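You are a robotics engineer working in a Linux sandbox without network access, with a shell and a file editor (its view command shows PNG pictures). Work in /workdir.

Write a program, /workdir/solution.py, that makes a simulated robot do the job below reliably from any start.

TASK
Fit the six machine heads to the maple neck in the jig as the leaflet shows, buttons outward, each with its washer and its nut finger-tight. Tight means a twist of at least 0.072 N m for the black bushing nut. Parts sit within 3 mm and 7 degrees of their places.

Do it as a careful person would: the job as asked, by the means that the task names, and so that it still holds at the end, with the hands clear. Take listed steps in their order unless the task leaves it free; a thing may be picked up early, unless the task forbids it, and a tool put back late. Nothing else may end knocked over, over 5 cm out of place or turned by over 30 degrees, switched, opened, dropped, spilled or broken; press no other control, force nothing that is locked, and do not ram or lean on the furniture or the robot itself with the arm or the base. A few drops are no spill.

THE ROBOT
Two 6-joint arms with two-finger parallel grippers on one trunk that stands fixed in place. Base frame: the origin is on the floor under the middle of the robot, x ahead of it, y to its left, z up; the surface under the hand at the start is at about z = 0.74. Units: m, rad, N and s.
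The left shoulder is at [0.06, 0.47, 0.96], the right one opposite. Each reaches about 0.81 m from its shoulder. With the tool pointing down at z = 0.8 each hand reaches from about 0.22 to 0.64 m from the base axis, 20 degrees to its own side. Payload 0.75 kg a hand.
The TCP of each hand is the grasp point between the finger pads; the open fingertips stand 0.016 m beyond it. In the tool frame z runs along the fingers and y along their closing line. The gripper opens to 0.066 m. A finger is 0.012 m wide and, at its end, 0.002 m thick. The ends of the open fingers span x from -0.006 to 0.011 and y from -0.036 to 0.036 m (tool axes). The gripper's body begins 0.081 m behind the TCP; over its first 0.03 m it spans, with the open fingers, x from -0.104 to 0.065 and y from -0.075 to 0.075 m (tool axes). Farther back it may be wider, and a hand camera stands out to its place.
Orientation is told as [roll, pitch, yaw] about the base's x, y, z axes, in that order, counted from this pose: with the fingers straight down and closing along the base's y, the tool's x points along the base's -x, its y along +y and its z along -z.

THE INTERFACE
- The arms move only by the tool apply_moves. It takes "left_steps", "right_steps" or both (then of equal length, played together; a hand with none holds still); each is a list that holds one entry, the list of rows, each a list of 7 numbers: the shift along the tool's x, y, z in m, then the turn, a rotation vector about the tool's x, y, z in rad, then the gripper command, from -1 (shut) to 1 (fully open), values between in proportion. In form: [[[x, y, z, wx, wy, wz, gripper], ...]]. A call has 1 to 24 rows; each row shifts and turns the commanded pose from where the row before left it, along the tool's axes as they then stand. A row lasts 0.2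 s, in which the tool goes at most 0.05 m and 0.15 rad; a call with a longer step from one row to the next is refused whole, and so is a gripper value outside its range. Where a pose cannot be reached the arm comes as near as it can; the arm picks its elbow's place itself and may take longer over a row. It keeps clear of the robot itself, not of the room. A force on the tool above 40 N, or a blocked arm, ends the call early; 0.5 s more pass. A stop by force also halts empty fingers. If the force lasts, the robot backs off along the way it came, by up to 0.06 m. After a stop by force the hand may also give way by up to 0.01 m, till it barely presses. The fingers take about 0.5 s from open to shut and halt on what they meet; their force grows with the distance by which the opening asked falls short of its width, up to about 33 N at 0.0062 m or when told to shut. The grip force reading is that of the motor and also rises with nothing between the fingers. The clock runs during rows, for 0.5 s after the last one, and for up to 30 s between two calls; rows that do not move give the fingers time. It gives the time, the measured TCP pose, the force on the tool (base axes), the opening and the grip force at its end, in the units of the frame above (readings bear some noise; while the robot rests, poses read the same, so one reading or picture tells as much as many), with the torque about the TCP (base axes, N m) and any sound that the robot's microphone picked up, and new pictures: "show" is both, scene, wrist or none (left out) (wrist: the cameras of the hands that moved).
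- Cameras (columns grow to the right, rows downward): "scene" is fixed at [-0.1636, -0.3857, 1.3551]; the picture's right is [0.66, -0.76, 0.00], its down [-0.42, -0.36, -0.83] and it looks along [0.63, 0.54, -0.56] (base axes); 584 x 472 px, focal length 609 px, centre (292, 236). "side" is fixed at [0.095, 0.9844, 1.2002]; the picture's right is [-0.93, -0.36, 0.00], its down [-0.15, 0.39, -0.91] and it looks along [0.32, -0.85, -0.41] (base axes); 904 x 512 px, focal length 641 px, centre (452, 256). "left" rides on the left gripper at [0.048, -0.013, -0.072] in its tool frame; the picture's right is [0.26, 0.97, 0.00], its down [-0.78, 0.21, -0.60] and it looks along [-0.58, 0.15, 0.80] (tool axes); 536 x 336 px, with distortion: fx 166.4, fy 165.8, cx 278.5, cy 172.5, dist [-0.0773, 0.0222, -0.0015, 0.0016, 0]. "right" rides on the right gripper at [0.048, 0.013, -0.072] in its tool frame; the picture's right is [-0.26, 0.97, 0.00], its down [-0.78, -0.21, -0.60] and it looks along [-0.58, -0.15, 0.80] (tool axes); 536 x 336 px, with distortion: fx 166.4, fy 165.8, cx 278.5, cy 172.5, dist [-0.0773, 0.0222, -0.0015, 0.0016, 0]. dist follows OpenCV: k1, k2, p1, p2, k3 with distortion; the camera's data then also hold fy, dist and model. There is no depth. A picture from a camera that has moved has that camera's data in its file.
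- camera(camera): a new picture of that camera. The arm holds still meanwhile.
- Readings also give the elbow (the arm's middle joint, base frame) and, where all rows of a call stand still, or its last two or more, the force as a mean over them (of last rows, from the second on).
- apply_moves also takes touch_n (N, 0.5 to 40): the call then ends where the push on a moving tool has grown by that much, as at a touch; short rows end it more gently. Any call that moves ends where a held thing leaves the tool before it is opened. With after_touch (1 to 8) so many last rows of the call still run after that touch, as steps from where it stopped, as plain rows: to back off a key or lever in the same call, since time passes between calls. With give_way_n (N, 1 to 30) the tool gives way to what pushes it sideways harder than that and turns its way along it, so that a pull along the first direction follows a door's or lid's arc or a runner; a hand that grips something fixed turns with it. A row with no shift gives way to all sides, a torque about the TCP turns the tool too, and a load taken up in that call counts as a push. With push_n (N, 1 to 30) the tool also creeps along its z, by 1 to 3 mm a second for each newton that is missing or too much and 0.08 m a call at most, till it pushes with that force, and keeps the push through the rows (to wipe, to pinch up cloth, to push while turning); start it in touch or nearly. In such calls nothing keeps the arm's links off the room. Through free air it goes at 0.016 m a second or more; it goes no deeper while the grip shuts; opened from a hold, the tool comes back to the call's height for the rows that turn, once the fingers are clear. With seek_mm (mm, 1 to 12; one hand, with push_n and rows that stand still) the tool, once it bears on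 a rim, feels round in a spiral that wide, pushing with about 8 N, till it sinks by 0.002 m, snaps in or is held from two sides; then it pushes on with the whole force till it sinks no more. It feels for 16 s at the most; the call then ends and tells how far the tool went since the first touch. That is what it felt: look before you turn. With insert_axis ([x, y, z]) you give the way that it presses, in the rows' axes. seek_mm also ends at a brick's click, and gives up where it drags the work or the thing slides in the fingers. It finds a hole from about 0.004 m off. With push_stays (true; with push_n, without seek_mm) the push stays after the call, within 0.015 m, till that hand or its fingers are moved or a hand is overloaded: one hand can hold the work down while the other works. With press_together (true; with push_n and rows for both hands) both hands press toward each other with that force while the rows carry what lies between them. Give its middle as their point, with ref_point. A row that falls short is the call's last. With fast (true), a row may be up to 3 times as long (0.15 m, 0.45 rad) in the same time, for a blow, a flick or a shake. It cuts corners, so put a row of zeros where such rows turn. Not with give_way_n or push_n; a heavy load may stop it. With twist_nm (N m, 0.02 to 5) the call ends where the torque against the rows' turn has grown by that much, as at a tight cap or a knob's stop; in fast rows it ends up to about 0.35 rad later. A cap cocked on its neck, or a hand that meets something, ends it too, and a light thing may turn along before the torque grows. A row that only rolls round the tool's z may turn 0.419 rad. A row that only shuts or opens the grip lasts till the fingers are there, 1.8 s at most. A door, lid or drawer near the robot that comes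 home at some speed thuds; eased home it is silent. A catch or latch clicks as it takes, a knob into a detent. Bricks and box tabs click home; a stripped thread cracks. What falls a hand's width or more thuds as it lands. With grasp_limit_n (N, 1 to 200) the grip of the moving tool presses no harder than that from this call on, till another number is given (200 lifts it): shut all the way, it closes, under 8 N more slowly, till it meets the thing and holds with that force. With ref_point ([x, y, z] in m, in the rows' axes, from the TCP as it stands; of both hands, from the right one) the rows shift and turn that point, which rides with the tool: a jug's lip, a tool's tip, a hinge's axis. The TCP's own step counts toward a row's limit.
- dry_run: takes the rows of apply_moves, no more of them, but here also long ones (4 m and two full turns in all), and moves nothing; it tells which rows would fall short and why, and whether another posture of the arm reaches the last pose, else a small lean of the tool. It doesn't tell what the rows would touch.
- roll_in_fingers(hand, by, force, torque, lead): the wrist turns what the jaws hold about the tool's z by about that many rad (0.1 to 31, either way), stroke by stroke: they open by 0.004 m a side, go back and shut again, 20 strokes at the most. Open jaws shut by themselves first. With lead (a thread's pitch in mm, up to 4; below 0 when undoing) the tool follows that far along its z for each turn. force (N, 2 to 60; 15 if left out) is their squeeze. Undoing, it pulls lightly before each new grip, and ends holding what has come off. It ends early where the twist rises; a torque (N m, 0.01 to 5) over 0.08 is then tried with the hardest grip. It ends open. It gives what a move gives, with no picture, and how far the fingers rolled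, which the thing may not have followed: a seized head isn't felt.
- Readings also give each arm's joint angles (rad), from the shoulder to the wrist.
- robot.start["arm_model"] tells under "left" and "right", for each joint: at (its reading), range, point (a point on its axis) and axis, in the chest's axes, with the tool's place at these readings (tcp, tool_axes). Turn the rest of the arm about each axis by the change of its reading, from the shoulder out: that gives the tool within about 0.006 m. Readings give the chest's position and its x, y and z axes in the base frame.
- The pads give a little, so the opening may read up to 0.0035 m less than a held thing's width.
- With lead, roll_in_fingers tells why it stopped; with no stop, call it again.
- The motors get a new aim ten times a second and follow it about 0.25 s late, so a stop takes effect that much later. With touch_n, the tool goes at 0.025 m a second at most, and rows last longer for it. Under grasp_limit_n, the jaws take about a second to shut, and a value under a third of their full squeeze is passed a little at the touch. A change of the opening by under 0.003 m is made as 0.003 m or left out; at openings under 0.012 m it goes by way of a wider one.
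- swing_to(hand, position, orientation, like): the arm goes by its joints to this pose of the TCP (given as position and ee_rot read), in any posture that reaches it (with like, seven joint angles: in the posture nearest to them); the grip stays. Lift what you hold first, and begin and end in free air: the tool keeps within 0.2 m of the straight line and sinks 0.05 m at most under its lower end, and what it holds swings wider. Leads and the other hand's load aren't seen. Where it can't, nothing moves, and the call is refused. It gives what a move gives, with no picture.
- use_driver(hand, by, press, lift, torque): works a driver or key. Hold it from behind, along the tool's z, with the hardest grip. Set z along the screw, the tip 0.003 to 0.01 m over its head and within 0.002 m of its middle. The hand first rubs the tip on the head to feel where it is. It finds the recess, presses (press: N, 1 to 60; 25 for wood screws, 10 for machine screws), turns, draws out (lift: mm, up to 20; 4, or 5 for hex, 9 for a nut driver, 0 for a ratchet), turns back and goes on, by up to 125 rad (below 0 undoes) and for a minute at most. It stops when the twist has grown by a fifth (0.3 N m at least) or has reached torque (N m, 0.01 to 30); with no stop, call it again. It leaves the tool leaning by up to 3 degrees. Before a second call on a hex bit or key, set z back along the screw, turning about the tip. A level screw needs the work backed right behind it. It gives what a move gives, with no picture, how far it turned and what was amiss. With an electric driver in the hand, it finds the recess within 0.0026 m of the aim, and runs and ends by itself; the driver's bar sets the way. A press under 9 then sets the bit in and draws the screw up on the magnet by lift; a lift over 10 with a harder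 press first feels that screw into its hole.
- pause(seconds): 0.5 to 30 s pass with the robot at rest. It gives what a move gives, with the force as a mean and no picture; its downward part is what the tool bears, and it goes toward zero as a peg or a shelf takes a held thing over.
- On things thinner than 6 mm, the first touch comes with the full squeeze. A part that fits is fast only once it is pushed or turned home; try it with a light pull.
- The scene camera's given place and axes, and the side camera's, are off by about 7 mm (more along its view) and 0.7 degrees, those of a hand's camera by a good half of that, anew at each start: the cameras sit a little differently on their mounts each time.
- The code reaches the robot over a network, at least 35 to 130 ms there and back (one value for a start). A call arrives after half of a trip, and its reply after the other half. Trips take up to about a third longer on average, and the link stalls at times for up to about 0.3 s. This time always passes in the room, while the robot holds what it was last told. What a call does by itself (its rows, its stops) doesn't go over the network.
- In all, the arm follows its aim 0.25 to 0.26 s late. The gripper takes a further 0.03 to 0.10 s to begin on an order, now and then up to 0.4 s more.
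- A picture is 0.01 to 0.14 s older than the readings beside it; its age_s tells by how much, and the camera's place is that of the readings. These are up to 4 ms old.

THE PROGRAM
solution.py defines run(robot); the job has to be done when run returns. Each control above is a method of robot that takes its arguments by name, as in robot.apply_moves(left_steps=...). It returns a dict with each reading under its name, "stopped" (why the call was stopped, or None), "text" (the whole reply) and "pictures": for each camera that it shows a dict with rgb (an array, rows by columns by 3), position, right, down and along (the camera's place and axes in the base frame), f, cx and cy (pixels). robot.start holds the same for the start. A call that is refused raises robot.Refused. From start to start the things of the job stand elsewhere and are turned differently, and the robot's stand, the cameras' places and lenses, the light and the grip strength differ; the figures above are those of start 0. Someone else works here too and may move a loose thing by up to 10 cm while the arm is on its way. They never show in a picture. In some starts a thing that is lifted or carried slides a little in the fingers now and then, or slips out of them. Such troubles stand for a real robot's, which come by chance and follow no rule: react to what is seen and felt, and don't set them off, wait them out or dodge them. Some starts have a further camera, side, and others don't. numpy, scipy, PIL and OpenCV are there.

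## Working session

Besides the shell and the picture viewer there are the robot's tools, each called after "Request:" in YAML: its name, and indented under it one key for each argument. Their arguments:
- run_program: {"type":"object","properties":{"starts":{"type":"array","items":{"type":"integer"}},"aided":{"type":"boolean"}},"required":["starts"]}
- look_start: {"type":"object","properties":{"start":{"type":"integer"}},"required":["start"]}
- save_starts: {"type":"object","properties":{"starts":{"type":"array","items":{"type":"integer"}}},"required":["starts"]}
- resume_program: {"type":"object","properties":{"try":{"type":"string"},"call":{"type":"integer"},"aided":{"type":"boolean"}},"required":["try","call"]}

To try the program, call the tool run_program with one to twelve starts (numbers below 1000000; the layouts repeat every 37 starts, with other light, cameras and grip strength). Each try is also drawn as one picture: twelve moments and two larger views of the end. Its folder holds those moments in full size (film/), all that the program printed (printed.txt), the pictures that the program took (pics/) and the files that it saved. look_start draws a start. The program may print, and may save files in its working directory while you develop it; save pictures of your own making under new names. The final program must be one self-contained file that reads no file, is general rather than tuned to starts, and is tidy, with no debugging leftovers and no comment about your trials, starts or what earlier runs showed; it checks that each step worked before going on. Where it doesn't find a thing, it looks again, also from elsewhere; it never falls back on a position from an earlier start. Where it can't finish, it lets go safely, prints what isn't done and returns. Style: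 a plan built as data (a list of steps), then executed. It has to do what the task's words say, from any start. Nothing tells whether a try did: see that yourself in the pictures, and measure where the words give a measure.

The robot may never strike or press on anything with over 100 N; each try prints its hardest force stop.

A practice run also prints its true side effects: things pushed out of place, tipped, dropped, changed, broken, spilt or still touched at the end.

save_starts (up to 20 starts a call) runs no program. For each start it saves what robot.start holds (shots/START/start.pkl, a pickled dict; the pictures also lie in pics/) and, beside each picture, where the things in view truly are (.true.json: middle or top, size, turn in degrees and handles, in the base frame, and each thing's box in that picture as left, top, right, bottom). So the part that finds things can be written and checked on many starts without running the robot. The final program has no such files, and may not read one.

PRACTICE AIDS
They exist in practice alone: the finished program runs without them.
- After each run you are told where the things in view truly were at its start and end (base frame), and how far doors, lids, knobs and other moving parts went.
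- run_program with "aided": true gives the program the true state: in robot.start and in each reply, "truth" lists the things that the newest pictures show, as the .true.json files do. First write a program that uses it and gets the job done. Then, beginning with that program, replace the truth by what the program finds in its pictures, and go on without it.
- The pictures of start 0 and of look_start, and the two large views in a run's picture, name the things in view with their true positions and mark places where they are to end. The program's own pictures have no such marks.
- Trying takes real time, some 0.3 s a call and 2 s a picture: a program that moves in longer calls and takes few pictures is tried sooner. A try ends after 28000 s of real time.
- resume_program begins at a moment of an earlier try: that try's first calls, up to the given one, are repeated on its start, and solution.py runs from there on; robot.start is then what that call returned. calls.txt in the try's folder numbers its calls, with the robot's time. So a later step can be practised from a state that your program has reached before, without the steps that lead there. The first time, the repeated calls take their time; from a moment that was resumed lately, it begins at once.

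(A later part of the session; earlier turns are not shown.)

```bash
cd /workdir && cp -r src src_bak8 && cat src/a_base.py src/b_arm.py
```

```text
"""Fit six machine heads, the neck, six washers and six nuts in the jig.

Lengths are in metres and angles in radians. Places are given in the jig's frame: its origin lies on the
bench under the middle of the white plate, x points away from the robot, y toward the heel rest, z up.
"""
import contextlib
import functools
import itertools
from collections import Counter, namedtuple
from dataclasses import dataclass

import cv2
import numpy as np
from scipy.ndimage import gaussian_filter1d, map_coordinates

MM = 1e-3
DEG = np.pi / 180
UP = np.array([0.0, 0.0, 1.0])
BENCH_Z = 0.74


class Setback(Exception):
    """A step did not work out; it may be tried again."""


# ---------------------------------------------------------------------------------------------- geometry

def rot(vector):
    return cv2.Rodrigues(np.asarray(vector, float))[0]


def rotvec(matrix):
    skew = np.array([matrix[2, 1] - matrix[1, 2], matrix[0, 2] - matrix[2, 0], matrix[1, 0] - matrix[0, 1]]) / 2
    sine, cosine = np.linalg.norm(skew), (np.trace(matrix) - 1) / 2
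    if cosine < -0.99:
        return cv2.Rodrigues(np.ascontiguousarray(matrix))[0].ravel()
    return skew if sine < 1e-12 else skew * np.arctan2(sine, cosine) / sine


def rot_y(angle):
    c, s = np.cos(angle), np.sin(angle)
    return np.array([[c, 0, s], [0, 1.0, 0], [-s, 0, c]])


def rot_z(angle):
    c, s = np.cos(angle), np.sin(angle)
    return np.array([[c, -s, 0], [s, c, 0], [0, 0, 1.0]])


def frame(place=(0, 0, 0), axes=None):
    pose = np.eye(4)
    pose[:3, 3] = place
    if axes is not None:
        pose[:3, :3] = axes
    return pose


def inverse(pose):
    return frame(-pose[:3, :3].T @ pose[:3, 3], pose[:3, :3].T)


def apply(pose, points):
    return np.asarray(points, float) @ pose[:3, :3].T + pose[:3, 3]


def twist(six):
    return frame(six[:3], rot(six[3:6]))


def untwist(pose):
    return np.r_[pose[:3, 3], rotvec(pose[:3, :3])]


def shifted(pose, by):
    return frame(pose[:3, 3] + by, pose[:3, :3])


def at_height(pose, height):
    return frame([*pose[:2, 3], height], pose[:3, :3])


def between(a, b, share):
    turn = rotvec(a[:3, :3].T @ b[:3, :3])
    return frame(a[:3, 3] + share * (b[:3, 3] - a[:3, 3]), a[:3, :3] @ rot(share * turn))


def wrap(angle, period=2 * np.pi):
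    return (angle + period / 2) % period - period / 2


def unit(vector):
    return vector / np.linalg.norm(vector, axis=-1, keepdims=True)


def heading_of(vector):
    return np.arctan2(vector[1], vector[0])


def along(heading):
    return np.array([np.cos(heading), np.sin(heading), 0.0])


def apart(a, b):
    return np.hypot(*(a - b)[:2])


def cheapest(options):
    return min(options, key=lambda option: option[0])


def spiral(radius, turns=3):
    """Level offsets that wind outward to `radius`, eight to a turn."""
    return np.array([radius * (0.1 + 0.9 * share) * along(2 * np.pi * turns * share) for share in np.linspace(0, 1, 8 * turns)])


FINGERS_DOWN = np.diag([-1.0, 1.0, -1.0])


def hand_axes(heading, tilt=0.0):
    """Tool axes with a level closing line and the fingers leaning by `tilt` toward `heading`."""
    return rot_z(heading) @ rot_y(-tilt) @ FINGERS_DOWN


# -------------------------------------------------------------------------------------------------- arms

JOINTS = [0, 1, 3, 4, 5, 6]
UPPER_ARM, FOREARM, WRIST_TO_TCP = np.array([0.05955, 0.0, 0.3]), 0.3, 0.1997
TCP_TO_TIPS = frame([3.3 * MM, 0, 15.7 * MM])
FULL_OPENING = 0.066
LOWEST = np.array([-3.0, -1.7, 0.33, -2.9, -1.75, -2.98])
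HIGHEST = np.array([3.0, 1.195, 2.9, 2.9, 2.12, 2.98])
NOTICED = np.array([1.0, 2.0, 2.5, 2.0, 2.0, 2.0]) * 1e-3      # joint steps below this count as standing still
STIFFNESS = np.array([165.0, 165.0, 165.0, 40.0, 40.0, 40.0])  # N m per rad of lead
SHOULDER = np.arange(6) == 1
BENT = 0.62                                                    # with a straighter elbow, readings may be millimetres off


def wrist_reach(q):
    return abs(0.306 * np.sin(q[1] + 0.196) + FOREARM * np.sin(q[1] + q[2]))


class Arm:
    """One arm: its kinematics, its calibration and closed-loop moves of the point between its fingertips."""

    def __init__(self, robot, side):
        self.robot, self.side = robot, side
        mirror = 1.0 if side == "left" else -1.0
        self.signs = np.array([-mirror, 1, 1, -mirror, 1, -mirror])
        self.shoulder = np.array(robot.start["arm_model"][side]["point"][1]) + robot.start["chest position"]
        view, right = unit(np.array([-0.5765, 0.1532 * mirror, 0.8026])), np.array([0.2568 * mirror, 0.9665, 0])
        right = unit(right - view * (right @ view))
        self.mount = frame([0.048, -0.013 * mirror, -0.072], np.array([right, np.cross(view, right), view]).T)
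        self.errors = np.zeros(18)                  # joint zeros, camera mount, shoulder
        self.base = frame([0, 0, -BENCH_Z])         # from the robot's base frame to the jig's
        self.opening, self.load = FULL_OPENING, 0.0
        self.read(robot.start)
        self.lead = self.dead_band(self.q)[0]       # how far the motors' aim is ahead of the readings

    # Kinematics of the readings, in the robot's base frame.

    def forward(self, q, jacobian=False):
        q = q * self.signs
        waist = rot_z(q[0])
        elbow = self.shoulder + waist @ rot_y(q[1]) @ UPPER_ARM
        forearm = waist @ rot_y(q[1] + q[2])
        wrist = elbow + forearm[:, 2] * FOREARM
        rolled = forearm @ rot_z(q[3])
        axes = rolled @ rot_y(q[4]) @ rot_z(q[5])
        tcp = wrist + axes[:, 2] * WRIST_TO_TCP
        if not jacobian:
            return frame(tcp, axes)
        pins = np.array([UP, waist[:, 1], waist[:, 1], forearm[:, 2], rolled[:, 1], axes[:, 2]]) * self.signs[:, None]
        levers = tcp - np.array([self.shoulder, self.shoulder, elbow, wrist, wrist, wrist])
        return np.vstack([np.cross(pins, levers).T, pins.T])

    def backward(self, tcp):
        wrist = tcp[:3, 3] - tcp[:3, 2] * WRIST_TO_TCP - self.shoulder
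        upper, crook = np.linalg.norm(UPPER_ARM), np.arctan2(UPPER_ARM[0], UPPER_ARM[2])
        cosine = (wrist @ wrist - upper ** 2 - FOREARM ** 2) / (2 * upper * FOREARM)
        if abs(cosine) > 1:
            return None
        bend, waist = np.arccos(cosine), heading_of(wrist)
        lift = (np.arctan2(np.hypot(*wrist[:2]), wrist[2]) - crook
                - np.arctan2(FOREARM * np.sin(bend), upper + FOREARM * cosine))
        rest = (rot_z(waist) @ rot_y(lift + bend + crook)).T @ tcp[:3, :3]
        return self.signs * [waist, lift, bend + crook, np.arctan2(rest[1, 2], rest[0, 2]),
                             np.arccos(np.clip(rest[2, 2], -1, 1)), np.arctan2(rest[2, 1], -rest[2, 0])]

    def read(self, reply):
        self.reply = reply
        roll, pitch, yaw = reply[self.side + "_ee_rot"]
        axes = rot_z(yaw) @ rot_y(pitch) @ rot([roll, 0, 0]) @ FINGERS_DOWN
        q = np.array(reply[self.side + "_joint angles"])[JOINTS]
        rough = self.forward(q)
        miss = np.r_[reply[self.side + "_position"] - rough[:3, 3], rotvec(axes @ rough[:3, :3].T)]
        weights = np.array([10, 10, 10, 1, 1, 1.0])
        system = np.vstack([self.forward(q, True) * weights[:, None], np.eye(6)])
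        self.q = q + np.linalg.lstsq(system, np.r_[miss * weights, np.zeros(6)], rcond=None)[0]
        self.width = reply[self.side + "_gripper_width"]

    # Calibrated poses, in the jig's frame.

    def footing(self, errors):
        return frame(self.shoulder) @ twist(errors[12:]) @ frame(-self.shoulder)

    def camera_pose(self, q, errors, base):
        return base @ self.footing(errors) @ self.forward(q + errors[:6]) @ self.mount @ twist(errors[6:12])

    def pose_at(self, q):
        return self.base @ self.footing(self.errors) @ self.forward(q + self.errors[:6]) @ TCP_TO_TIPS

    @property
    def pose(self):
        return self.pose_at(self.q)

    @property
    def root(self):
        return apply(self.base, self.shoulder)

    def solve(self, pose, slack=0.0):
        """The joint readings that put the fingertips at `pose`, or None where it is out of reach."""
        q = self.backward(inverse(self.base @ self.footing(self.errors)) @ pose @ inverse(TCP_TO_TIPS))
        if q is None:
            return None
        q = wrap(q - self.errors[:6])
        fits = (q >= LOWEST - slack).all() and (q <= HIGHEST + slack).all() and q[4] > 0.12 - slack
        return q if fits else None

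    def joints_for(self, pose):
        q = self.solve(pose, slack=0.025)
        if q is None:
            raise Setback(f"the {self.side} hand does not reach {np.round(pose[:3, 3], 3)}")
        return q

    # Moves.

    def dead_band(self, q):
        """The middle and the half width of the range of leads in which friction holds each joint still."""
        reach, load = wrist_reach(q), self.load
        return (np.array([0, -44 * reach - 2.0 * load, -6 - 0.9 * load, 0, -4, 0]) * 1e-3,
                np.array([2.4, 2.5 + 25 * reach + 0.7 * load, 5.5, 2.6, 3.5, 2.4]) * 1e-3)

    def efforts(self):
        """The torques of the first three motors beyond the arm's own weight, from the force reading."""
        slopes, lever = self.forward(self.q, True), -WRIST_TO_TCP * self.forward(self.q)[:3, 2]
        force = self.reply.get(self.side + "_mean force") if not self.reply.get("stopped") else None
        return (slopes[:3].T + np.cross(slopes[3:].T, lever))[:3] @ (force or self.reply[self.side + "_ft_force"])

    def rows(self, aims):
        grip = 2 * self.opening / FULL_OPENING - 1
        poses = [self.forward(q) for q in [self.q + self.lead, *aims]]
        return [[*map(float, untwist(inverse(a) @ b)), float(grip)] for a, b in zip(poses, poses[1:])]

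    def took(self, reply, aim, free):
        """Take in a reply. In free air the joints' dead bands tell how far the aim can be from the readings."""
        before = self.q
        self.read(reply)
        self.lead = aim - self.q
        (droop, friction), moved = self.dead_band(self.q), self.q - before
        if reply["stopped"]:
            self.lead = droop - np.r_[self.efforts() / STIFFNESS[:3], 0, 0, 0] + self.load * np.array([0, 2.0, 0.9, 0, 0, 0]) * 1e-3
        elif free:
            sliding = np.abs(moved) > 3 * NOTICED
            self.lead += 0.4 * sliding * (droop + friction * np.sign(moved) - self.lead)
            self.lead = np.clip(self.lead, droop - friction - 0.008, droop + friction + 0.008)

    def play(self, aims, free=True, look=False, **options):
        """Send the motors through `aims`, one a row."""
        aims = list(aims)
        while aims:
            batch, aims = aims[:24], aims[24:]
            show = {"show": "wrist"} if look and not aims else {}
            reply = self.robot.apply_moves(**{self.side + "_steps": [self.rows(batch)]}, **show, **options)
            self.took(reply, batch[-1], free)
            if reply["stopped"]:
                raise Setback(f"the {self.side} arm was stopped: {reply['stopped']}")

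    def line(self, goals, stride, start=None):
        """Joint readings along straight lines through the fingertip poses `goals`."""
        path = [self.q if start is None else start]
        for goal in goals:
            first, start, last = path[-1], self.pose_at(path[-1]), self.joints_for(goal)
            step = untwist(inverse(start) @ goal)
            count = int(np.ceil(max(np.linalg.norm(step[:3]) / stride, np.linalg.norm(step[3:]) / 0.1, 1e-3)))
            for share in np.arange(1, count + 1) / count:
                q = self.solve(between(start, goal, share), slack=0.025)
                path.append(first + share * (last - first) if q is None else q)
        return path[1:]

    def arc(self, end, height):
        """Joint readings on the joints' direct way to `end`, kept above `height`."""
        lever, path = np.abs(end - self.q), []
        count = int(np.ceil(max(lever @ [0.6, 0.5, 0.3, 0.15, 0.15, 0] / 0.045, lever[3:].sum() / 0.13, 1e-3)))
        for q in np.linspace(self.q, end, count + 1)[1:]:
            pose = self.pose_at(q)
            raised = self.solve(at_height(pose, max(height, pose[2, 3])))
            path.append(q if raised is None or np.abs(raised - q).max() > 0.8 else raised)
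        return path

    def aims_along(self, path, anchor, force=0.0):
        """Aims that lead from the joint readings `anchor` through `path`, each pushed ahead by the friction to be met.

        With a `force`, the shoulder bears down with it while the other joints are braced to stay on the path.
        """
        droop, friction = self.dead_band(anchor)
        aims, push = [], 1.0 * SHOULDER if force else np.clip((self.q + self.lead - anchor - droop) / friction, -1, 1)
        for q in path:
            moving, (droop, friction) = np.abs(q - anchor) > NOTICED, self.dead_band(q)
            push, anchor = np.where(moving, np.sign(q - anchor), push), np.where(moving, q, anchor)
            aims.append(q + droop + push * friction + self.bracing(q, force))
        return aims

    def bracing(self, q, force):
        return -force * self.forward(q, True)[2] / STIFFNESS if force else 0.0

    def in_rows(self, aims):
        """Keep aims within the joints' ranges and split steps that are too long for one row."""
        rows, last = [], self.q + self.lead
        for aim in aims:
            aim = np.clip(aim, LOWEST - 0.06, HIGHEST + 0.025)
            step = untwist(inverse(self.forward(last)) @ self.forward(aim))
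            count = int(max(np.linalg.norm(step[:3]) / 0.045, np.linalg.norm(step[3:]) / 0.135)) + 1
            rows += list(np.linspace(last, aim, count + 1)[1:])
            last = aim
        return rows

    def follow(self, path, rest=0, anchor=None, force=0.0, **options):
        """Go through the joint readings `path`; a downward `force` lasts up to its end."""
        aims = self.aims_along(path, self.q if anchor is None else anchor, force)
        self.play(self.in_rows(aims + [aims[-1] - self.bracing(path[-1], force)] * max(rest, int(force > 0))), **options)

    def press(self, force, toward=None, **options):
        """Bear down with `force`, and keep it up; in free air the hand sinks by some millimetres."""
        aims = self.aims_along([self.q] if toward is None else self.line([toward], 0.002), self.q, force)
        self.play(self.in_rows(aims + aims[-1:]), free=False, **options)

    def move(self, *goals, stride=0.03, **options):
        self.follow(self.line(goals, stride), **options)

    def hold(self, rows=1, **options):
        self.play([self.q + self.lead] * rows, **options)

    def slopes_at(self, q, point):
        """How the `point` that rides with the hand shifts and turns with each joint, in the jig's axes."""
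        slopes = self.forward(q, True)
        slopes = np.vstack([self.base[:3, :3] @ slopes[:3], self.base[:3, :3] @ slopes[3:]])
        slopes[:3] += np.cross(slopes[3:].T, point - apply(self.pose_at(q), -TCP_TO_TIPS[:3, 3])).T
        return slopes

    def nudge(self, effect, miss):
        """Make up for the joint error `miss` as far as its weighted `effect` goes; each joint that moves counts as a risk."""
        wanted, scatter, options = effect @ miss, np.sum((effect * NOTICED) ** 2, axis=0), []
        for used in map(np.array, itertools.product((False, True), repeat=6)):
            if used.any() and effect[:, used].any(0).all():
                step, part = np.zeros(6), effect[:, used]
                step[used] = np.linalg.solve(part.T @ part + 200 * np.eye(used.sum()), part.T @ wanted)
                options.append((np.sum((wanted - effect @ step) ** 2) + 0.3 * scatter[used].sum(), step))
        step, stuck, (droop, friction) = cheapest(options)[1], self.q, self.dead_band(self.q)
        lead = np.where(step != 0, step + droop + friction * np.sign(step), np.clip(self.lead, droop - 0.5 * friction, droop + 0.5 * friction))
        self.play(self.in_rows([stuck + lead]))
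        self.lead -= ((self.q - stuck) * np.sign(step) < 0.3 * np.abs(step)) * np.sign(step) * 0.3 * friction

    def settle(self, goal, across, height, turn, tries):
        """Close in on `goal` until the readings say that the fingertips are there."""
        target = self.joints_for(goal)
        effect = self.slopes_at(target, goal[:3, 3]) / np.array([across, across, height, turn, turn, turn])[:, None]
        for _ in range(tries):
            if all(np.linalg.norm(miss) < 1 for miss in np.split(effect @ (target - self.q), [2, 3])):
                return
            self.nudge(effect, target - self.q)

    def swoop(self, goal, above, below):
        """From `above` the pose `goal` to `below` it by the shoulder alone, the other joints being lined up first."""
        target = self.joints_for(goal)
        slopes = self.slopes_at(target, goal[:3, 3])
        lever = SHOULDER / slopes[2, 1]
        effect = (slopes - np.outer(slopes[:, 1], slopes[2] / slopes[2, 1])) * ~SHOULDER / np.r_[[0.5 * MM] * 3, [2 * DEG] * 3][:, None]
        self.move(self.pose_at(target + above * lever), stride=0.004)
        for _ in range(6):
            if all(np.linalg.norm(miss) < 1 for miss in np.split(effect @ (target - self.q), [3])):
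                break
            self.nudge(effect, target - self.q)
        (droop, friction), drop = self.dead_band(self.q), max(MM, self.pose[2, 3] - goal[2, 3] + below)
        lead = np.where(SHOULDER, droop + friction, np.clip(self.lead, droop - 0.3 * friction, droop + 0.3 * friction))
        log('   swoop', _, mm(self.pose[:3, 3] - goal[:3, 3]), np.round(effect @ (self.q - target), 1)[:2])
        self.play([self.q + lead - share * drop * lever for share in (0.25, 0.5, 0.75, 1.0)], free=False)

    def stir(self, goal, point, offsets, force=0.0):
        """Bear toward `goal` and slide `point` through level `offsets`, with the two joints of the stiff shoulder held still."""
        target = self.joints_for(goal)
        effect = (self.slopes_at(target, point) / np.array([MM, MM, MM, 0.1, 0.1, 0.02])[:, None])[:, 2:]
        wanted = np.c_[offsets / MM, np.zeros((len(offsets), 3))]
        steps = np.linalg.solve(effect.T @ effect + 20 * np.eye(4), effect.T @ wanted.T).T
        self.follow([target + np.r_[0, 0, step] for step in steps], free=False, anchor=target, force=force)

    def grip(self, opening, force=None, **options):
        self.opening = opening
        if force:
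            options["grasp_limit_n"] = force
        self.hold(free=False, **options)
        return self.width

    def look(self):
        """A picture from the hand's camera, taken at rest."""
        self.hold(2, free=False, look=True)
        return self.seen()

    def seen(self):
        return View(self.reply["pictures"][self.side], self)
```

```bash
cd /workdir && cat src/e_cell.py src/f_plan.py
```

```text
# ---------------------------------------------------------------------------------------------- the cell

TRAVEL_HEIGHT, HOVER = 0.115, 0.03


class Cell:
    """Both arms, calibrated against the jig, and their ways across the bench."""

    def __init__(self, robot):
        self.robot = robot
        self.arms = [Arm(robot, "left"), Arm(robot, "right")]
        self.sightings, self.mounts, self.parked = [], {}, set()
        self.views = []

    def other(self, arm):
        return self.arms[1 - self.arms.index(arm)]

    def nearer(self, place):
        return min(self.arms, key=lambda arm: np.linalg.norm(place - arm.root))

    def park(self, arm):
        if arm not in self.parked:
            self.travel(arm, frame(arm.root * [1, 1, 0] + [0.3, -0.1 * np.sign(arm.shoulder[1]), 0.26], hand_axes(0.0)), yields=False)
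            self.parked.add(arm)

    def rise(self, arm, height):
        """Straight up, drawing in toward the shoulder where the arm's reach asks for it."""
        pose = arm.pose
        if pose[2, 3] < height - 5 * MM:
            first = self.within_reach(arm, shifted(pose, min(HOVER, height - pose[2, 3]) * UP), min(arm.q[2], 0.4), 0.02)
            arm.move(first, self.within_reach(arm, at_height(pose, height)), stride=0.02)

    @staticmethod
    def within_reach(arm, pose, elbow=0.52, slack=-0.02):
        inward = unit((arm.root - pose[:3, 3]) * [1, 1, 0])
        for way in np.arange(0, 0.1, MM):
            q = arm.solve(shifted(pose, way * inward), slack)
            if q is not None and q[2] >= elbow:
                return shifted(pose, way * inward)
        return pose

    def travel(self, arm, goal, opening=None, height=TRAVEL_HEIGHT, yields=True, **options):
        """Up, across by the joints and down to `goal`; the other arm makes room first, and the `opening` changes aloft."""
        if yields:
            self.park(self.other(arm))
        self.parked.discard(arm)
        self.rise(arm, height)
        arm.opening = arm.opening if opening is None else opening
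        above = self.within_reach(arm, at_height(goal, max(height, goal[2, 3])))
        path = arm.arc(arm.joints_for(above), height - 5 * MM)
        if not np.allclose(above, goal):
            path += path[-1:] + arm.line([goal], 0.02, start=path[-1])
        arm.follow(path, **options)

    def vantage(self, arm, target, distance, swing=0.0, tilt=0.0, aside=0.0):
        """A reachable pose from which the camera has `target` clear of the fingers."""
        sight = unit(np.array([-0.2, aside, 1.0]))
        heading = heading_of(target - arm.root)
        options = itertools.product(np.arange(tilt, 49 * DEG, 3 * DEG), (1.0, 0.75, 0.5, 0.25, 0.0), np.arange(0, 0.2, 0.015))
        for lean, share, back in sorted(options, key=lambda o: o[0] + abs(swing) * (1 - o[1]) + 8 * o[2]):
            axes = hand_axes(heading + swing * share, lean)
            camera = target - axes @ sight * (distance + back)
            pose = frame(camera - axes @ (arm.mount[:3, 3] - TCP_TO_TIPS[:3, 3]), axes)
            pose[2, 3] = max(pose[2, 3], 0.075)
            q = arm.solve(pose)
            if q is not None and q[2] > BENT + 0.03:
                return pose
        raise Setback(f"the {arm.side} camera cannot look at {np.round(target, 3)}")

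    def snap(self, arm, pose, opening=None, **options):
        self.travel(arm, pose, opening, rest=3, look=True, **options)
        return arm.seen()

    def find_jig(self):
        """Look over the bench until the plate is seen, and move the frame's origin under it."""
        for (x, tilt), (arm, y) in itertools.product([(0.36, 8), (0.44, 22), (0.3, 0)], zip(self.arms[::-1], (-0.12, 0.12))):
            view = self.snap(arm, frame([x, y, 0.25], hand_axes(0.0, tilt * DEG)))
            score, plate = spot_plate(view, np.arange(0.25, 0.8, 2 * MM), np.arange(-0.4, 0.4, 2 * MM))
            if score > 0.75 and fit_plate(view, inverse(plate) @ view.pose):
                for each in self.arms:
                    each.base = inverse(plate) @ each.base
                return
        raise Setback("the jig's plate is not in sight")

    def sight_plate(self, view, doubt):
        """Add the view to the calibration if it shows the plate within `doubt` of where it is expected."""
        score, plate = spot_plate(view, np.arange(-0.06 - doubt, 0.06 + doubt, 2 * MM), np.arange(-0.084 - doubt, 0.084 + doubt, 2 * MM))
        fit = fit_plate(view, inverse(plate) @ view.pose) if score > 0.6 else None
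        if fit:
            self.sightings.append((view, *fit))
        return bool(fit)

    def calibrate(self):
        looks = [(0.26, 0, 10, 0.0, 66), (0.22, 70, 5, 0.0, 40), (0.27, 35, 35, -0.2, 20), (0.20, 0, 0, 0.15, 66),
                 (0.24, -35, 35, 0.2, 30), (0.22, -75, 5, 0.0, 50), (0.30, -50, 20, -0.2, 14), (0.20, 10, 42, 0.0, 66)]
        self.sightings, self.views = [], []
        for arm in self.arms[::-1]:
            views = []
            for distance, swing, tilt, aside, opening in looks:
                pose = self.vantage(arm, PLATE_TOP * UP, distance, swing * DEG, tilt * DEG, aside)
                views.append(self.snap(arm, pose, opening * MM, height=0.075))
            if sum(self.sight_plate(view, 0.03) for view in views) < 5:
                raise Setback(f"the {arm.side} camera does not make out the plate")
            self.mounts[arm] = fit_fingers(views)
            self.views += views
        self.recalibrate()

    def recalibrate(self):
        calibrate(self.arms, self.sightings, self.mounts)
        for view in self.views:
            view.locate()

    def register(self, view):
        """Take the view's pose from the plate, if it shows, and keep the sighting; gives the change of pose."""
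        fit = fit_plate(view, view.pose, (4, 3, 2, 2))
        change = fit[0] @ inverse(view.pose) if fit else np.eye(4)
        view.pose, view.tips = change @ view.pose, change @ view.tips
        if fit and view.q[2] > BENT - 0.02:
            self.sightings.append((view, *fit))
        return change

    def look_at(self, place, distance=0.21, swing=0.0, arm=None):
        arm = arm or self.nearer(place)
        return self.snap(arm, self.vantage(arm, np.asarray(place, float), distance, swing), FULL_OPENING, height=0.1)



# ------------------------------------------------------------------------------------------ choosing grips

def slab(x0, x1, y0, y1, top):
    return np.array([[x, y, top] for x in (x0, x1) for y in (y0, y1)])


BOARD_TOP, POCKET_FLOOR, REST_TOP, REST_FRONT, REST_BACK = 8 * MM, 12 * MM, 24 * MM, 0.515, 0.56
NUT_SEAT, THREAD_START, ROUND_POST, POST_TOP = 40 * MM, 46.2 * MM, 53.5 * MM, 59 * MM
BENCH_CORNER = (-0.218, -0.186)
FIXTURES = [slab(-0.043, 0.043, 0.07, 0.572, BOARD_TOP),       # the jig's board,
            slab(-0.051, 0.051, -0.077, 0.077, PLATE_TOP),     # its pocket plate
            slab(-0.041, 0.041, REST_FRONT, REST_BACK, REST_TOP),          # and its heel rest
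            slab(-0.17, -0.16, -0.108, 0.186, RAIL_TOP),        # the rail along the bench's front
            slab(-0.25, 0.3, 0.695, 0.84, 0.04)]               # the parts of another job


class Ground:
    """How high things stand on the bench, widened by a narrow, a fair and a wide margin."""
    STEP, CORNER, SHAPE = 1.5 * MM, np.array([-0.5, -0.45]), (580, 880)
    MARGINS, PRICES = (1.5 * MM, 4.5 * MM, 9 * MM), (np.inf, 2.5, 0.6)

    def __init__(self, blocks):
        heights = np.zeros(self.SHAPE, np.float32)
        for block in sorted(blocks, key=lambda block: block[:, 2].max()):
            cv2.fillConvexPoly(heights, cv2.convexHull(self.cells(block)[:, ::-1].copy()), float(block[:, 2].max()))
        sizes = [2 * round(margin / self.STEP) + 1 for margin in self.MARGINS]
        self.levels = [heights] + [cv2.dilate(heights, cv2.getStructuringElement(cv2.MORPH_ELLIPSE, (size, size))) for size in sizes]

    def cells(self, points):
        return np.clip(np.round((points[:, :2] - self.CORNER) / self.STEP), 0, np.array(self.SHAPE) - 1).astype(np.int32)

    def top(self, points, widened=0):
        return self.levels[widened][tuple(self.cells(np.atleast_2d(points)).T)]

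    def bears(self, place):
        """Tells whether a part may lie flat at `place`."""
        return (place[:2] > BENCH_CORNER).all() and self.top(place + prism(ring(3, 6), 0)).min() - MM < place[2] < self.top(place, 1)[0] + MM

    def props(self, place):
        """Tells whether there is a step at `place` that a part may lean on."""
        around = self.top(place + prism(ring(11), 0))
        return (np.abs(around - place[2]) < MM).any() and self.top(place, 3)[0] > place[2] + 3 * MM

    def crowding(self, points, floor=0.0):
        """The price of having the hand's `points` near things that stand out above `floor`."""
        cells = tuple(self.cells(points).T)
        for level, margin, price in zip(self.levels[1:], self.MARGINS, self.PRICES):
            if (level[cells] > np.maximum(floor + MM, points[:, 2] - min(0.6 * margin, 2.5 * MM))).any():
                return price
        return 0.0


@functools.cache
def hand_points(*openings):
    """Points on the fingers, the gripper's face and the camera, in the frame of the fingertips."""
    points = [[x, y, -0.093] for x in np.linspace(-0.107, 0.063, 18) for y in np.linspace(-0.076, 0.076, 16)]
    points += [[0.055, y, -0.084] for y in np.linspace(-0.035, 0.035, 8)]
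    for opening, side, back in itertools.product(openings, (-1, 1), np.array([0, 3, 7, 12, 18, 25, 33, 42, 52, 64, 78]) * MM):
        a, b, c, d = finger_corners(opening, side, back)[4:]
        count = 3 + int(back / 0.012)
        points += [*np.linspace(a, b, count), *np.linspace(c, d, count), *np.linspace(a, c, count)[1:-1], *np.linspace(b, d, count)[1:-1]]
    return np.array(points)


Grip = namedtuple("Grip", "opening width force lowest")
GRIPS = {HEAD.name: Grip(24 * MM, 7.8 * MM, 200, 17 * MM), WASHER.name: Grip(27 * MM, 16.2 * MM, 12, 0.0), NUT.name: Grip(25 * MM, 13.3 * MM, 20, 0.0)}
NOTCH = 7.5 * DEG
HEADINGS, TILTS = np.arange(48) * NOTCH, np.arange(0, 55, 6) * DEG
TIP_HALF, RIGHTING_TILT, SAFE_TILT = 4.93 * MM, 40 * DEG, 50 * DEG     # leaning farther, the hand's camera comes near the bench


def grip_pose(kind, place, heading, tilt):
    """The fingertips' pose for taking a part that stands at `place`. Flat parts are taken with the tips' low corners."""
    back = TIP_HALF * {HEAD.name: 0.0, NUT.name: min(1.0, tilt / (40 * DEG)), WASHER.name: min(1.0, tilt / (15 * DEG))}[kind.name]
    lift = GRIPS[kind.name].lowest + TIP_HALF * np.sin(tilt)
    return frame(place + lift * UP + back * np.cos(tilt) * along(heading), hand_axes(heading, tilt))


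def strain(arm, pose):
    """How badly the arm is placed for fine work at `pose`."""
    q = arm.solve(pose, slack=0.015)
    above = None if q is None else arm.solve(shifted(pose, HOVER * UP))
    if above is None:
        return np.inf
    elbow = 4 * max(0.0, 0.72 - q[2]) + 25 * max(0.0, BENT - q[2]) + 10 * max(0.0, BENT - above[2])
    shoulder = 8 * max(0.0, q[1] - 1.08) + 80 * max(0.0, q[1] - HIGHEST[1])
    wrist = 3 * max(0.0, 0.5 - q[4]) + 0.1 * abs(q[5]) + 0.1 * abs(q[3]) + 4 * max(0.0, abs(q[5]) - 2.7)
    return shoulder + elbow + wrist


def grip_cost(arm, kind, pose, ground, floor=0.0):
    cost, grip = strain(arm, pose), GRIPS[kind.name]
    return cost if cost == np.inf else cost + ground.crowding(apply(pose, hand_points(grip.opening, grip.width)), floor)


def grip_costs(arm, kind, place, ground):
    """The cost of each tilt (rows) and heading (columns) of the hand at a part that stands at `place`."""
    if apart(place, arm.root) > 0.79:
        return np.full((len(TILTS), len(HEADINGS)), np.inf)
    costs = np.array([[grip_cost(arm, kind, grip_pose(kind, place, heading, tilt), ground, max(0.0, place[2])) for heading in HEADINGS] for tilt in TILTS])
    return costs + (2.0 * TILTS ** 2 + 0.5 * TILTS + (TILTS > SAFE_TILT) * (1.0 if place[2] > REST_TOP else 10.0))[:, None]


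def foothold(part):
    """The place for which the part's grip is planned; a machine head is taken by its sleeve, wherever that is."""
    lowest = GRIPS[part.kind.name].lowest
    if part.leans and part.kind is HEAD:
        return np.r_[apply(part.pose, SLEEVE)[:2], part.floor - lowest]
    return np.r_[apply(part.pose, lowest * UP)[:2], part.floor]


def taking_costs(arm, part, ground):
    """Like `grip_costs`. At a flat part both fingertips need something to stand on; a head on its side is gripped across its post."""
    place, costs = foothold(part), grip_costs(arm, part.kind, foothold(part), ground)
    if part.kind is not HEAD:
        sideways = np.array([along(heading + np.pi / 2) for heading in HEADINGS]) * GRIPS[part.kind.name].opening / 2
        costs[:, np.minimum(ground.top(place + sideways, 1), ground.top(place - sideways, 1)) < part.floor - MM] += 6.0
        costs += (3.0 * (part.floor > 0) + 1.5 * (part.kind is WASHER)) * TILTS[:, None]
    elif part.leans:
        rights = (np.cos(HEADINGS - part.yaw) < 0) & (TILTS[:, None] >= RIGHTING_TILT)
        costs += np.where(np.abs(wrap(HEADINGS - part.yaw, np.pi)) <= NOTCH / 2 + 1e-9, 12.0 * ~rights, np.inf)
    return costs


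Carry = namedtuple("Carry", "cost arm part tilt heading turn target")
Carry.__doc__ = "Take `part` with `arm` at this `tilt` and `heading`, `turn` the hand about the vertical and put the part at the place `target`."


def best_carry(arm, part, taking, target, leaving):
    """Join the costs of `taking` the part and of `leaving` it at the pose `target`; only a head has to keep to its yaw."""
    def turned(costs, angle):
        return np.maximum(*(np.roll(costs, -int(rounded_off(angle / NOTCH)), axis=1) for rounded_off in (np.floor, np.ceil)))

    if part.kind is NUT:
        taking = np.where(np.abs(wrap(HEADINGS - part.yaw, NUT.period)) <= NOTCH / 2 + 1e-9, taking, np.inf)
    if part.kind is HEAD:
        turn = heading_of(target[:, 0]) - part.yaw
        costs, headings = np.hstack([taking + turned(leaving, turn), turned(taking, -turn) + leaving]), np.r_[HEADINGS, HEADINGS - turn]
    else:
        costs, headings = taking + leaving.min(1, keepdims=True), HEADINGS
    i, j = np.unravel_index(costs.argmin(), costs.shape)
    if part.kind is not HEAD:
        turn = HEADINGS[leaving[i].argmin()] - HEADINGS[j]
    return Carry(costs[i, j], arm, part, TILTS[i], headings[j], turn, target[:3, 3])


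def best_hook(arms, ground, start, way):
    """The arm and the pose in which the low corner of the shut fingertips is best drawn from `start` along `way`."""
    def cost(arm, pose):
        return max(strain(arm, end) + min(ground.crowding(apply(end, hand_points(0.0)), RAIL_TOP), 10) for end in (pose, shifted(pose, way)))

    price, *choice = cheapest((cost(arm, pose) + 2.0 * tilt ** 2 + 0.5 * along(heading) @ unit(way), arm, pose)
                              for arm, heading, tilt in itertools.product(arms, HEADINGS, TILTS[(TILTS > 20 * DEG) & (TILTS < SAFE_TILT)])
                              for pose in [grip_pose(WASHER, start, heading, tilt)])
    if price == np.inf:
        raise Setback(f"no hand reaches {np.round(start, 3)}")
    log('hook', round(price, 1), choice[0].side, round(hand_heading(choice[1]) / DEG), tilt_index(choice[1]) * 6, mm(start), mm(way))
    return choice


TURNING_HEIGHT, NEARLY_HOME, LEAD = 43 * MM, NUT_SEAT + 0.7 * MM, MM / (2 * np.pi)
START_STEPS, STROKE_PRICES = (2, 4, 8, 12), {3: 7.5, 5: 5.0, 6: 4.0, 8: 2.0, 16: 1.0, 24: 0.7}     # lengths of strokes, in notches


def stroke_costs(costs, steps):
    """From the `costs` of single poses, those of clockwise strokes over so many `steps`, by the heading at which they start."""
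    return np.max([np.roll(costs, step, axis=1) for step in range(steps + 1)], axis=0)


def to_flats(heading, nut):
    """How far a hand has to turn clockwise from `heading` to have the nut's flats between its fingers."""
    return (heading - nut.yaw + NOTCH) % NUT.period - NOTCH


@dataclass
class Strokes:
    """Clockwise strokes of `length` about the `post`, which start at `heading` with the hand leaning by `tilt`."""
    arm: Arm
    post: np.ndarray
    tilt: float
    heading: float
    length: float

    def pose(self, nut, turn):
        height = NUT_SEAT + 2 * MM + max(0.0, nut.place[2] - NUT_SEAT) / 4
        return grip_pose(NUT, self.post + height * UP, self.heading - turn, self.tilt)

    def sweep(self, nut, end):
        """The poses from the hand's present turn to the turn `end`."""
        start = wrap(self.heading - self.length / 2 - hand_heading(self.arm.pose)) + self.length / 2
        return [self.pose(nut, turn) for turn in np.linspace(start, end, 2 + int(abs(end - start) / 0.099))[1:]]


def best_strokes(poses, post, nut):
    """The best strokes by each arm's costs of single `poses`. A nut that is nearly home is to be taken by its flats."""
    def costs(arm, steps):
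        askew = (nut.place[2] < NEARLY_HOME) & (to_flats(HEADINGS, nut) > (steps - 3) * NOTCH)
        return stroke_costs(poses[arm], steps) + STROKE_PRICES[steps] + 10 * askew

    price, arm, steps = cheapest((costs(*option).min(), *option) for option in itertools.product(poses, STROKE_PRICES))
    if price == np.inf:
        raise Setback("the nut is out of reach")
    i, j = np.unravel_index(costs(arm, steps).argmin(), poses[arm].shape)
    log('strokes', round(price, 1), arm.side, steps * 7.5, round(TILTS[i] / DEG), round(HEADINGS[j] / DEG))
    return Strokes(arm, post, TILTS[i], HEADINGS[j], steps * NOTCH)


def neck_hold(spot, pitch, roll):
    """The fingertips' pose on the neck, in its frame: leaning by `pitch` toward the headstock and by `roll` across."""
    height = max(9 * MM, 1.5 * MM + 32 * MM * np.sin(roll) + TIP_HALF * np.sin(pitch))
    return frame([(19 * MM - height) * np.tan(roll), spot, height], rot_y(-roll) @ hand_axes(-np.pi / 2, pitch))


def best_hold(arm, ground, spots, pitches, course):
    """The hold that suits all of the neck's `course`: (pose, where along the neck it is propped, whether it rises)."""
    def cost(spot, pitch, roll):
        hold, total = neck_hold(spot, pitch, roll), 0.5 * pitch + 6 * roll ** 2 + roll
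        for pose, prop, rises in course:
            tips = pose @ hold
            q = arm.solve(tips)
            if q is None:
                return np.inf
            torque = 15 * wrist_reach(q) + borne(spot, prop) * np.hypot(*(tips[:3, 3] - arm.root)[:2])
            total += (min(strain(arm, tips), 6) + min(ground.crowding(apply(tips, hand_points(0.05))), 30)) / len(course)
            total += 2 * max(0.0, torque - (10.6 if rises else 11.6)) ** 2
        return total

    options = itertools.product(spots, pitches * DEG, np.arange(0, 19, 3) * DEG)
    price, choice = min((cost(*option), option) for option in options)
    if price == np.inf:
        raise Setback("the neck is out of reach")
    log('hold', round(price, 2), choice[0], round(choice[1] / DEG), round(choice[2] / DEG))
    return neck_hold(*choice)


def borne(spot, prop):
    """The part of the neck's weight that a hand at `spot` bears while the neck is propped at `prop`."""
    return NECK_WEIGHT * (NECK_BALANCE - prop) / (spot - prop)


NECK_SHIFT, HEEL_LANE, OVER_POSTS = 0.12, 0.095, 0.076
HEADSTOCK_HOLDS = (0.17, 0.2, 0.23), np.arange(20, 41, 5)


def heel_course(neck):
    """The neck's way while its heel is drawn along the jig and laid on the rest; the headstock trails on the bench."""
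    length = 0.6
    tip = apply(neck, [0, NECK_TIP, 0]) * [1, 1, 0]
    heel, end = apply(neck, [0, NECK_TIP + length, 0]) * [1, 1, 0], NECK_SHIFT + NECK_TIP + length - 0.012
    beside = max(heel[1], end - 0.035)
    course = [(neck, NECK_TIP, False)]
    for goal in np.array([[min(heel[0], HEEL_LANE + 0.02), heel[1], 0.008], [HEEL_LANE, beside, 0.010], [HEEL_LANE, beside, 0.048],
                          [-0.018, end, 0.048], [-0.018, end, 0.027]]):
        for point in np.linspace(heel, goal, 12):
            tip = (point - length * unit(point - tip)) * [1, 1, 0]
        course.append((lying(tip, goal, NECK_TIP), NECK_TIP, goal[2] > 0.04))
        heel = goal
    return course


def headstock_course(neck):
    """The neck's way from beside the plate to over the posts, while its heel slides on the rest."""
    x, y, z = neck[:3, 3]
    prop = apply(neck, [0, (REST_BACK - y) / neck[1, 1], 0]) * [1, 1, 0] + REST_TOP * UP
    out = max(x, 0.094)
    return [(neck, REST_FRONT - y, False), (lying([out, y, z + 2 * MM], prop + 2 * MM * UP), REST_FRONT - y, False),
            (lying([out, y, OVER_POSTS], prop), REST_BACK - y, True), (lying([0, y, OVER_POSTS], prop), REST_BACK - y, True),
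            (lying([0, 0, OVER_POSTS], [0, REST_BACK, REST_TOP]), REST_BACK, False)]


def aside_course(neck):
    """The way of a neck that lies on the posts, up and back to beside the plate."""
    prop = REST_BACK - neck[1, 3]
    lifted = lying(neck[:3, 3] * [1, 1, 0] + OVER_POSTS * UP, apply(neck, [0, prop, 0]))
    aside = lying([0.11, NECK_SHIFT, 4 * MM], [0, REST_BACK, REST_TOP])
    return [(neck, prop, False), (lifted, prop, True), *headstock_course(aside)[-2::-1]]
```

```bash
cd /workdir && sed -n 1,250p src/g_job.py
```

```text
# ------------------------------------------------------------------------------------ finding and carrying

SEATS = [frame(pocket - np.sign(pocket[0]) * np.array([2 * MM, 0, 0]) + POCKET_FLOOR * UP, rot_z(0.0 if pocket[0] > 0 else np.pi))
         for pocket in POCKETS]
POSTS = [seat[:3, 3] * [1, 1, 0] for seat in SEATS]
NECK_HOME = frame(REST_TOP * UP)
MISSEATED = [frame(4 * MM * UP, rot_z(yaw)) for yaw in np.arange(-20, 21, 5) * DEG] + [
    frame(2 * MM * UP + 1.5 * MM * along(way), rot(-lean * along(way + np.pi / 2))) for way in np.arange(8) * np.pi / 4 for lean in (0.15, 0.25)]
SURVEY = [(-0.13, 0.6), (-0.13, 0.44), (0.05, 0.4), (-0.13, 0.28), (0.05, 0.18), (-0.13, 0.12), (-0.13, -0.02), (-0.13, -0.14), (0.06, -0.12)]
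BENCH_X, BENCH_Y = np.arange(-0.25, 0.17, 1.25 * MM), np.arange(-0.23, 0.69, 1.25 * MM)
SPOTS = [np.array([x, y, 0.0]) for x in (-0.13, -0.115, -0.1) for y in np.arange(-0.15, 0.4, 0.015)]
RELAY_PRICE, KERB_X, NECK_SIDE = 3.0, -0.1, 0.058
TOUCH, PUSH = 3.0, 4.5      # N
NUT_OPENING, TIGHTENING_GRIP = 23 * MM, 27
ACROSS_FLATS, RIDE = 13.3 * MM, 0.55 * MM       # the opening on a nut's flats, and how it grows once the nut resists


def blocks_of(part):
    return [apply(part.pose, piece.corners) for piece in part.kind.pieces if not piece.hole]


def footprint(kind, pose):
    return np.vstack(blocks_of(Part(kind, pose))) * [1, 1, 0]


def tilt_index(pose):
    return np.abs(TILTS - np.arccos(min(1.0, -pose[2, 2]))).argmin()


class Job(Cell):
    """What is known of the parts, and the steps that fit them."""

    def __init__(self, robot):
        super().__init__(robot)
        self.loose, self.fitted, self.neck = [], {}, None
        self.hand = None            # the arm that holds a small part, the part and its pose in the fingers
        self.trail = []             # the way that the hand has come with the neck
        self.misses = []            # the places and headings of grips that failed
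        self.approaches = {}        # by the number of fitted parts: the arms and headings with which the next one was brought
        self.taken_spots = []       # spots that looked free and were not
        self.doubts = 0             # above zero while the heads in the plate need another look
        self.counts = Counter()

    def count(self, *what):
        """How often `what` has come up, this time included."""
        self.counts[what] += 1
        return self.counts[what]

    def ground(self, *without, more=()):
        trunk = apply(self.arms[0].base, slab(-0.1, 0.175, -0.7, 0.7, 0.84))
        parts = [part for part in [*self.loose, *self.fitted.values(), self.neck, *more] if part and part not in without]
        return Ground(FIXTURES + [trunk] + [block for part in parts for block in blocks_of(part)])

    def lacking(self, kind, loose=None):
        return len(POSTS) - sum(part.kind is kind for part in [*(self.loose if loose is None else loose), *self.fitted.values()])

    def loose_in(self, views, ys, keen=True):
        def new(part):
            disproved = part.quality < 0.92 and sum(apart(part.place, place) < 0.012 for place, _ in self.misses) > 3
            return not disproved and all(apart(part.place, done.place) > 0.011 for done in self.fitted.values())

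        def lacking(upright):
            return [kind for kind in KINDS if self.lacking(kind, distinct([*filter(new, upright), *self.loose])) > 0]

        return list(filter(new, find_parts(views, BENCH_X, ys, self.ground(*self.loose, *self.fitted.values()), keen, lacking)))

    def note(self, parts):
        """Keep the best sightings, and no more of a kind than there can be."""
        self.loose = []
        for part in distinct(parts):
            self.loose += [part] * (self.lacking(part.kind) > 0)

    def survey(self, kinds=KINDS):
        """Look over the bench, and again from elsewhere while parts of these kinds are lacking."""
        views, self.views, self.loose = self.views, [], []
        aside = 0.3 * (self.count("survey") % 3 - 1)
        for shift, swing in ((0.0, 0.0), (0.07, 0.6), (-0.04, -0.6)):
            views += [self.look_at([x, y + shift, 0], swing=swing + aside) for x, y in SURVEY + [(0.0, 0.0)] * bool(self.fitted)]
            if self.neck is None:
                self.find_neck(views)
            self.note(self.loose_in(views, BENCH_Y, keen=swing != 0 or bool(self.fitted)) + self.loose)
            log('survey', [self.lacking(kind) for kind in (HEAD, WASHER, NUT)], [(p.kind.name[-4:], mm(p.place), round(p.quality, 2), 'leans' * int(p.leans)) for p in self.loose if p.quality < 0.9 or p.leans or p.floor])
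            dump_views(views)
            if all(self.lacking(kind) <= 0 for kind in kinds):
                return

    def look_round(self, place):
        """Look again at the bench round `place`, and take what is seen there for what was known."""
        views = [self.look_at(np.clip(place * [1, 1, 0] + [0, y, 0], [-0.13, -0.14, 0], [0.06, 0.6, 0])) for y in (-0.06, 0.06)]
        self.loose = [part for part in self.loose if apart(part.place, place) > 0.05]
        seen = self.loose_in(views, BENCH_Y[np.abs(BENCH_Y - place[1]) < 0.2])
        self.note(seen + [part for part in self.loose if not any(covers(other, part.place) for other in seen)])
        log('looked round', mm(place), [self.lacking(kind) for kind in (HEAD, WASHER, NUT)], [(p.kind.name[-4:], mm(p.place), round(p.quality, 2), 'leans' * int(p.leans)) for p in seen if apart(p.place, place) < 0.12])

    def free_spots(self, kind, ground, count=6):
        """Clear places on the bench that both hands reach well."""
        room = np.vstack([prism(ring(radius), 0) for radius in (0, 8, 15, 22 if kind is HEAD else 18)])
        spots = sorted(SPOTS, key=lambda spot: max(np.linalg.norm(spot - arm.root) for arm in self.arms) + 0.05 * min(ground.crowding(spot + room), 99))
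        chosen = []
        for spot in spots:
            if all(apart(spot, other) > 0.028 for other in chosen) and all(apart(spot, other) > 0.04 for other in self.taken_spots):
                chosen.append(spot)
        return chosen[:count]

    def ways_to_take(self, parts):
        """The costs of all grips, by arm and part; those that have failed before cost more."""
        taking = {(arm, part): taking_costs(arm, part, ground) for part in parts for ground in [self.ground(part)] for arm in self.arms}
        for ((_, part), costs), (place, heading) in itertools.product(taking.items(), self.misses):
            costs += (apart(part.place, place) < 0.012) * (1.0 + 2.0 * (np.abs(wrap(HEADINGS - heading)) < 25 * DEG))
        return taking

    def relays(self, kind, taking, target=None, leaving=None):
        """Carries to free spots, with the cost of getting the part from there to `target` counted in."""
        ground = self.ground()
        for spot in self.free_spots(kind, ground):
            there = {arm: grip_costs(arm, kind, spot, ground) for arm in self.arms}
            for yaw in HEADINGS[::2] if kind is HEAD else [0.0]:
                laid = Part(kind, frame(spot, rot_z(yaw)))
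                onward = cheapest([best_carry(arm, laid, there[arm], target, leaving[arm]) for arm in self.arms]).cost if leaving else 0.0
                first = cheapest([best_carry(arm, part, costs, laid.pose, there[arm]) for (arm, part), costs in taking.items()])
                yield first._replace(cost=first.cost + onward + RELAY_PRICE + ground.crowding(footprint(kind, laid.pose)))

    def plan_carry(self, kind, target, leaving):
        """The best way to get a loose part to `target`; it may first lead to a spot where the part is handed over or turned."""
        if not any(part.kind is kind for part in self.loose) and self.count("search", len(self.fitted)) <= 3:
            self.survey([kind])
        while (tumbled_ones := [part for part in self.loose if part.kind is kind and part.leans]) and self.count("ease", len(self.fitted)) <= 6:
            self.ease(tumbled_ones[0])
        parts = [part for part in self.loose if part.kind is kind and not part.leans]
        taking = self.ways_to_take([part for part in parts if part.floor > RAIL_TOP + 2 * MM] or parts)
        options = [Carry(np.inf, *[None] * 6)]
        options += [best_carry(arm, part, costs, target, leaving[arm]) for (arm, part), costs in taking.items() if kind is not HEAD or not part.floor]
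        if taking and cheapest(options).cost > RELAY_PRICE + min(costs.min() for costs in leaving.values()) + 1.0:
            options += self.relays(kind, taking, target, leaving)
        carry = cheapest(options)
        if carry.cost == np.inf:
            if parts:
                self.ease(parts[0])
            else:
                self.loose = [part for part in self.loose if part.kind is not kind]
            raise Setback(f"no {kind.name} is found within reach")
        return carry

    def fetch(self, kind, target, leaving):
        """Pick up a part that is to go to the pose `target`; gives the axes that it is to have there. Ways tried before cost more."""
        tried = self.approaches.setdefault(len(self.fitted), [])
        leaving = {arm: costs + 0.4 * sum((np.abs(wrap(HEADINGS - heading)) < 20 * DEG) * (hand is arm) for hand, heading in tried)
                   for arm, costs in leaving.items()}
        for _ in range(4):
            carry = self.plan_carry(kind, target, leaving)
            goal = self.pick_up(carry)
            if np.array_equal(carry.target, target[:3, 3]):
                tried.append((carry.arm, carry.heading + carry.turn))
                return goal[:3, :3]
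            self.lay_down(goal)
        raise Setback(f"the {kind.name} does not come within reach")

    def make_room(self):
        """Move parts that the filled jig would shut in, or that the neck would sweep along, to free spots."""
        def shut_in(part):
            heads, neck = [Part(HEAD, seat) for seat in SEATS], Part(NECK, NECK_HOME)
            later = self.ground(part, more=heads) if part.kind is HEAD else self.ground(part, self.neck, more=heads + [neck])
            in_the_way = part.leans or part.kind is not HEAD and part.place[0] > NECK_SIDE
            return in_the_way or min(taking_costs(arm, part, later).min() for arm in self.arms) > 2.0

        tried = []
        for _ in range(12):
            part = next((part for part in self.loose if part.place[0] > KERB_X + 0.01 and part not in tried and shut_in(part)), None)
            if part is None:
                return
            tried.append(part)
            taking = self.ways_to_take([part])
            if part.leans or part.kind is not HEAD and min(costs.min() for costs in taking.values()) > 5.0:
                self.ease(part)
            elif (carry := cheapest(self.relays(part.kind, taking))).cost < np.inf:
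                self.lay_down(self.pick_up(carry))

    def drag(self, start, way, ground):
        """Hook a corner of the shut fingertips in at `start` and draw it along the level `way`."""
        arm, pose = best_hook(self.arms, ground, start, way)
        self.travel(arm, shifted(pose, HOVER * UP), opening=0.0)
        arm.move(shifted(pose, 0.016 * UP), stride=0.005)
        arm.swoop(shifted(pose, 5 * MM * UP), 8 * MM, MM)
        self.touch_down(arm, pose, arm.pose[2, 3] - pose[2, 3])
        arm.move(shifted(pose, way), stride=0.003, free=False, force=TOUCH)
        log('  dragged', mm(arm.pose[:3, 3] - pose[:3, 3] - way), np.round(arm.efforts(), 1))
        self.rise(arm, 0.075)

    def draw_out(self, part):
        """Drag a washer or nut by its hole, or a head by its sleeve, to where it can be gripped."""
        def cost(way):
            track = np.vstack([footprint(part.kind, part.pose) + share * way for share in (0.3, 0.6, 1.0)])
            there = Part(part.kind, shifted(part.pose if part.kind is HEAD else frame(part.place), way), floor=part.floor)
            gripping = min(20.0, *(taking_costs(arm, there, ground).min() for arm in self.arms))
            askew = abs(along(part.yaw) @ unit(way)) if part.kind is HEAD else 1 - along(part.yaw) @ unit(way)
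            return gripping + 20 * np.linalg.norm(way) + 10 * part.leans * askew + 50 * np.mean(ground.top(track) > part.floor + MM)

        ground = self.ground(part)
        way = min((reach * along(heading) for reach in (0.02, 0.032) for heading in HEADINGS[::4]), key=cost)
        hook = apply(part.pose, 17 * MM * UP) - 8 * MM * unit(way) if part.kind is HEAD else apply(part.pose, part.kind.height / 2 * UP)
        self.drag(hook, way, ground)
        self.look_round(part.place + way)

    def ease(self, part):
        """Bring a part that has tumbled, or is hard to get at, into a better position."""
        cost, arm, costs = cheapest((costs.min(), arm, costs) for (arm, _), costs in self.ways_to_take([part]).items())
        if part.kind is HEAD and cost < np.inf:
            i, j = np.unravel_index(costs.argmin(), costs.shape)
            self.pick_up(Carry(cost, arm, part, TILTS[i], HEADINGS[j], 0.0, part.place))
            self.put_aside()
        else:
            self.draw_out(part)

    def relocate(self, part, view, radius=7 * MM):
        model = HEAD_ON_PLATE if part.kind is HEAD and part.floor > RAIL_TOP else part.kind
        score, pose = seek(view, Part(model, part.pose), radius, (-0.1, 0.0, 0.1) if model.period else (0.0,))
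        found = fit_part([view], Part(model, pose), ON_BENCH * [1, 1, 0.2, 1, 1, 1])
        log('  hover', mm(found.place - part.place), round(score, 2), round(found.quality, 2), tru(view.arm, part.kind.name, part.place))
        if found.quality < 0.5:
            self.misses += [(part.place.copy(), hand_heading(view.tips))] * 2
            self.look_round(part.place)
            raise Setback(f"the {part.kind.name} is not where it was")
        part.pose, part.quality = found.pose, found.quality

    def touch_down(self, arm, goal, start=0.0, look=False):
        """Lower the fingertips toward `goal`, from `start` above it, until they come no lower; they keep bearing down."""
        arm.move(shifted(goal, start * UP), stride=0.002, free=False)
        for _ in range(20):
            before = arm.pose[2, 3] - goal[2, 3]
            arm.press(TOUCH, shifted(goal, before * UP) if before > 3 * MM else None, look=look)
            log('  touch', mm(arm.pose[:3, 3] - goal[:3, 3]), np.round(arm.efforts(), 1))
            if arm.pose[2, 3] - goal[2, 3] > before - 0.6 * MM or before < -5 * MM:
                return

    def pick_up(self, carry):
        """Grip and lift the part; gives the pose that it is to have at the carry's target."""
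        arm, part, yaw = carry.arm, carry.part, carry.part.yaw
        kind, grip = part.kind, GRIPS[part.kind.name]
        log('carry', kind.name, round(carry.cost, 1), arm.side, round(carry.tilt / DEG), round(carry.heading / DEG), round(wrap(carry.turn) / DEG), mm(part.place), mm(carry.target))
        flat = kind is not HEAD or part.leans

        def goal():
            turn = wrap(part.yaw - carry.heading, np.pi if part.leans else kind.period) if part.leans or kind is NUT else (kind is HEAD) * wrap(part.yaw - yaw)
            return grip_pose(kind, foothold(part), carry.heading + turn, carry.tilt)

        self.relocate(part, self.snap(arm, shifted(goal(), (HOVER + 8 * MM * (kind is HEAD)) * UP), grip.opening))
        for height in (HOVER - 8 * MM, 10 * MM, 4 * MM):
            arm.move(shifted(goal(), height * UP), stride=0.005)
        if flat:
```

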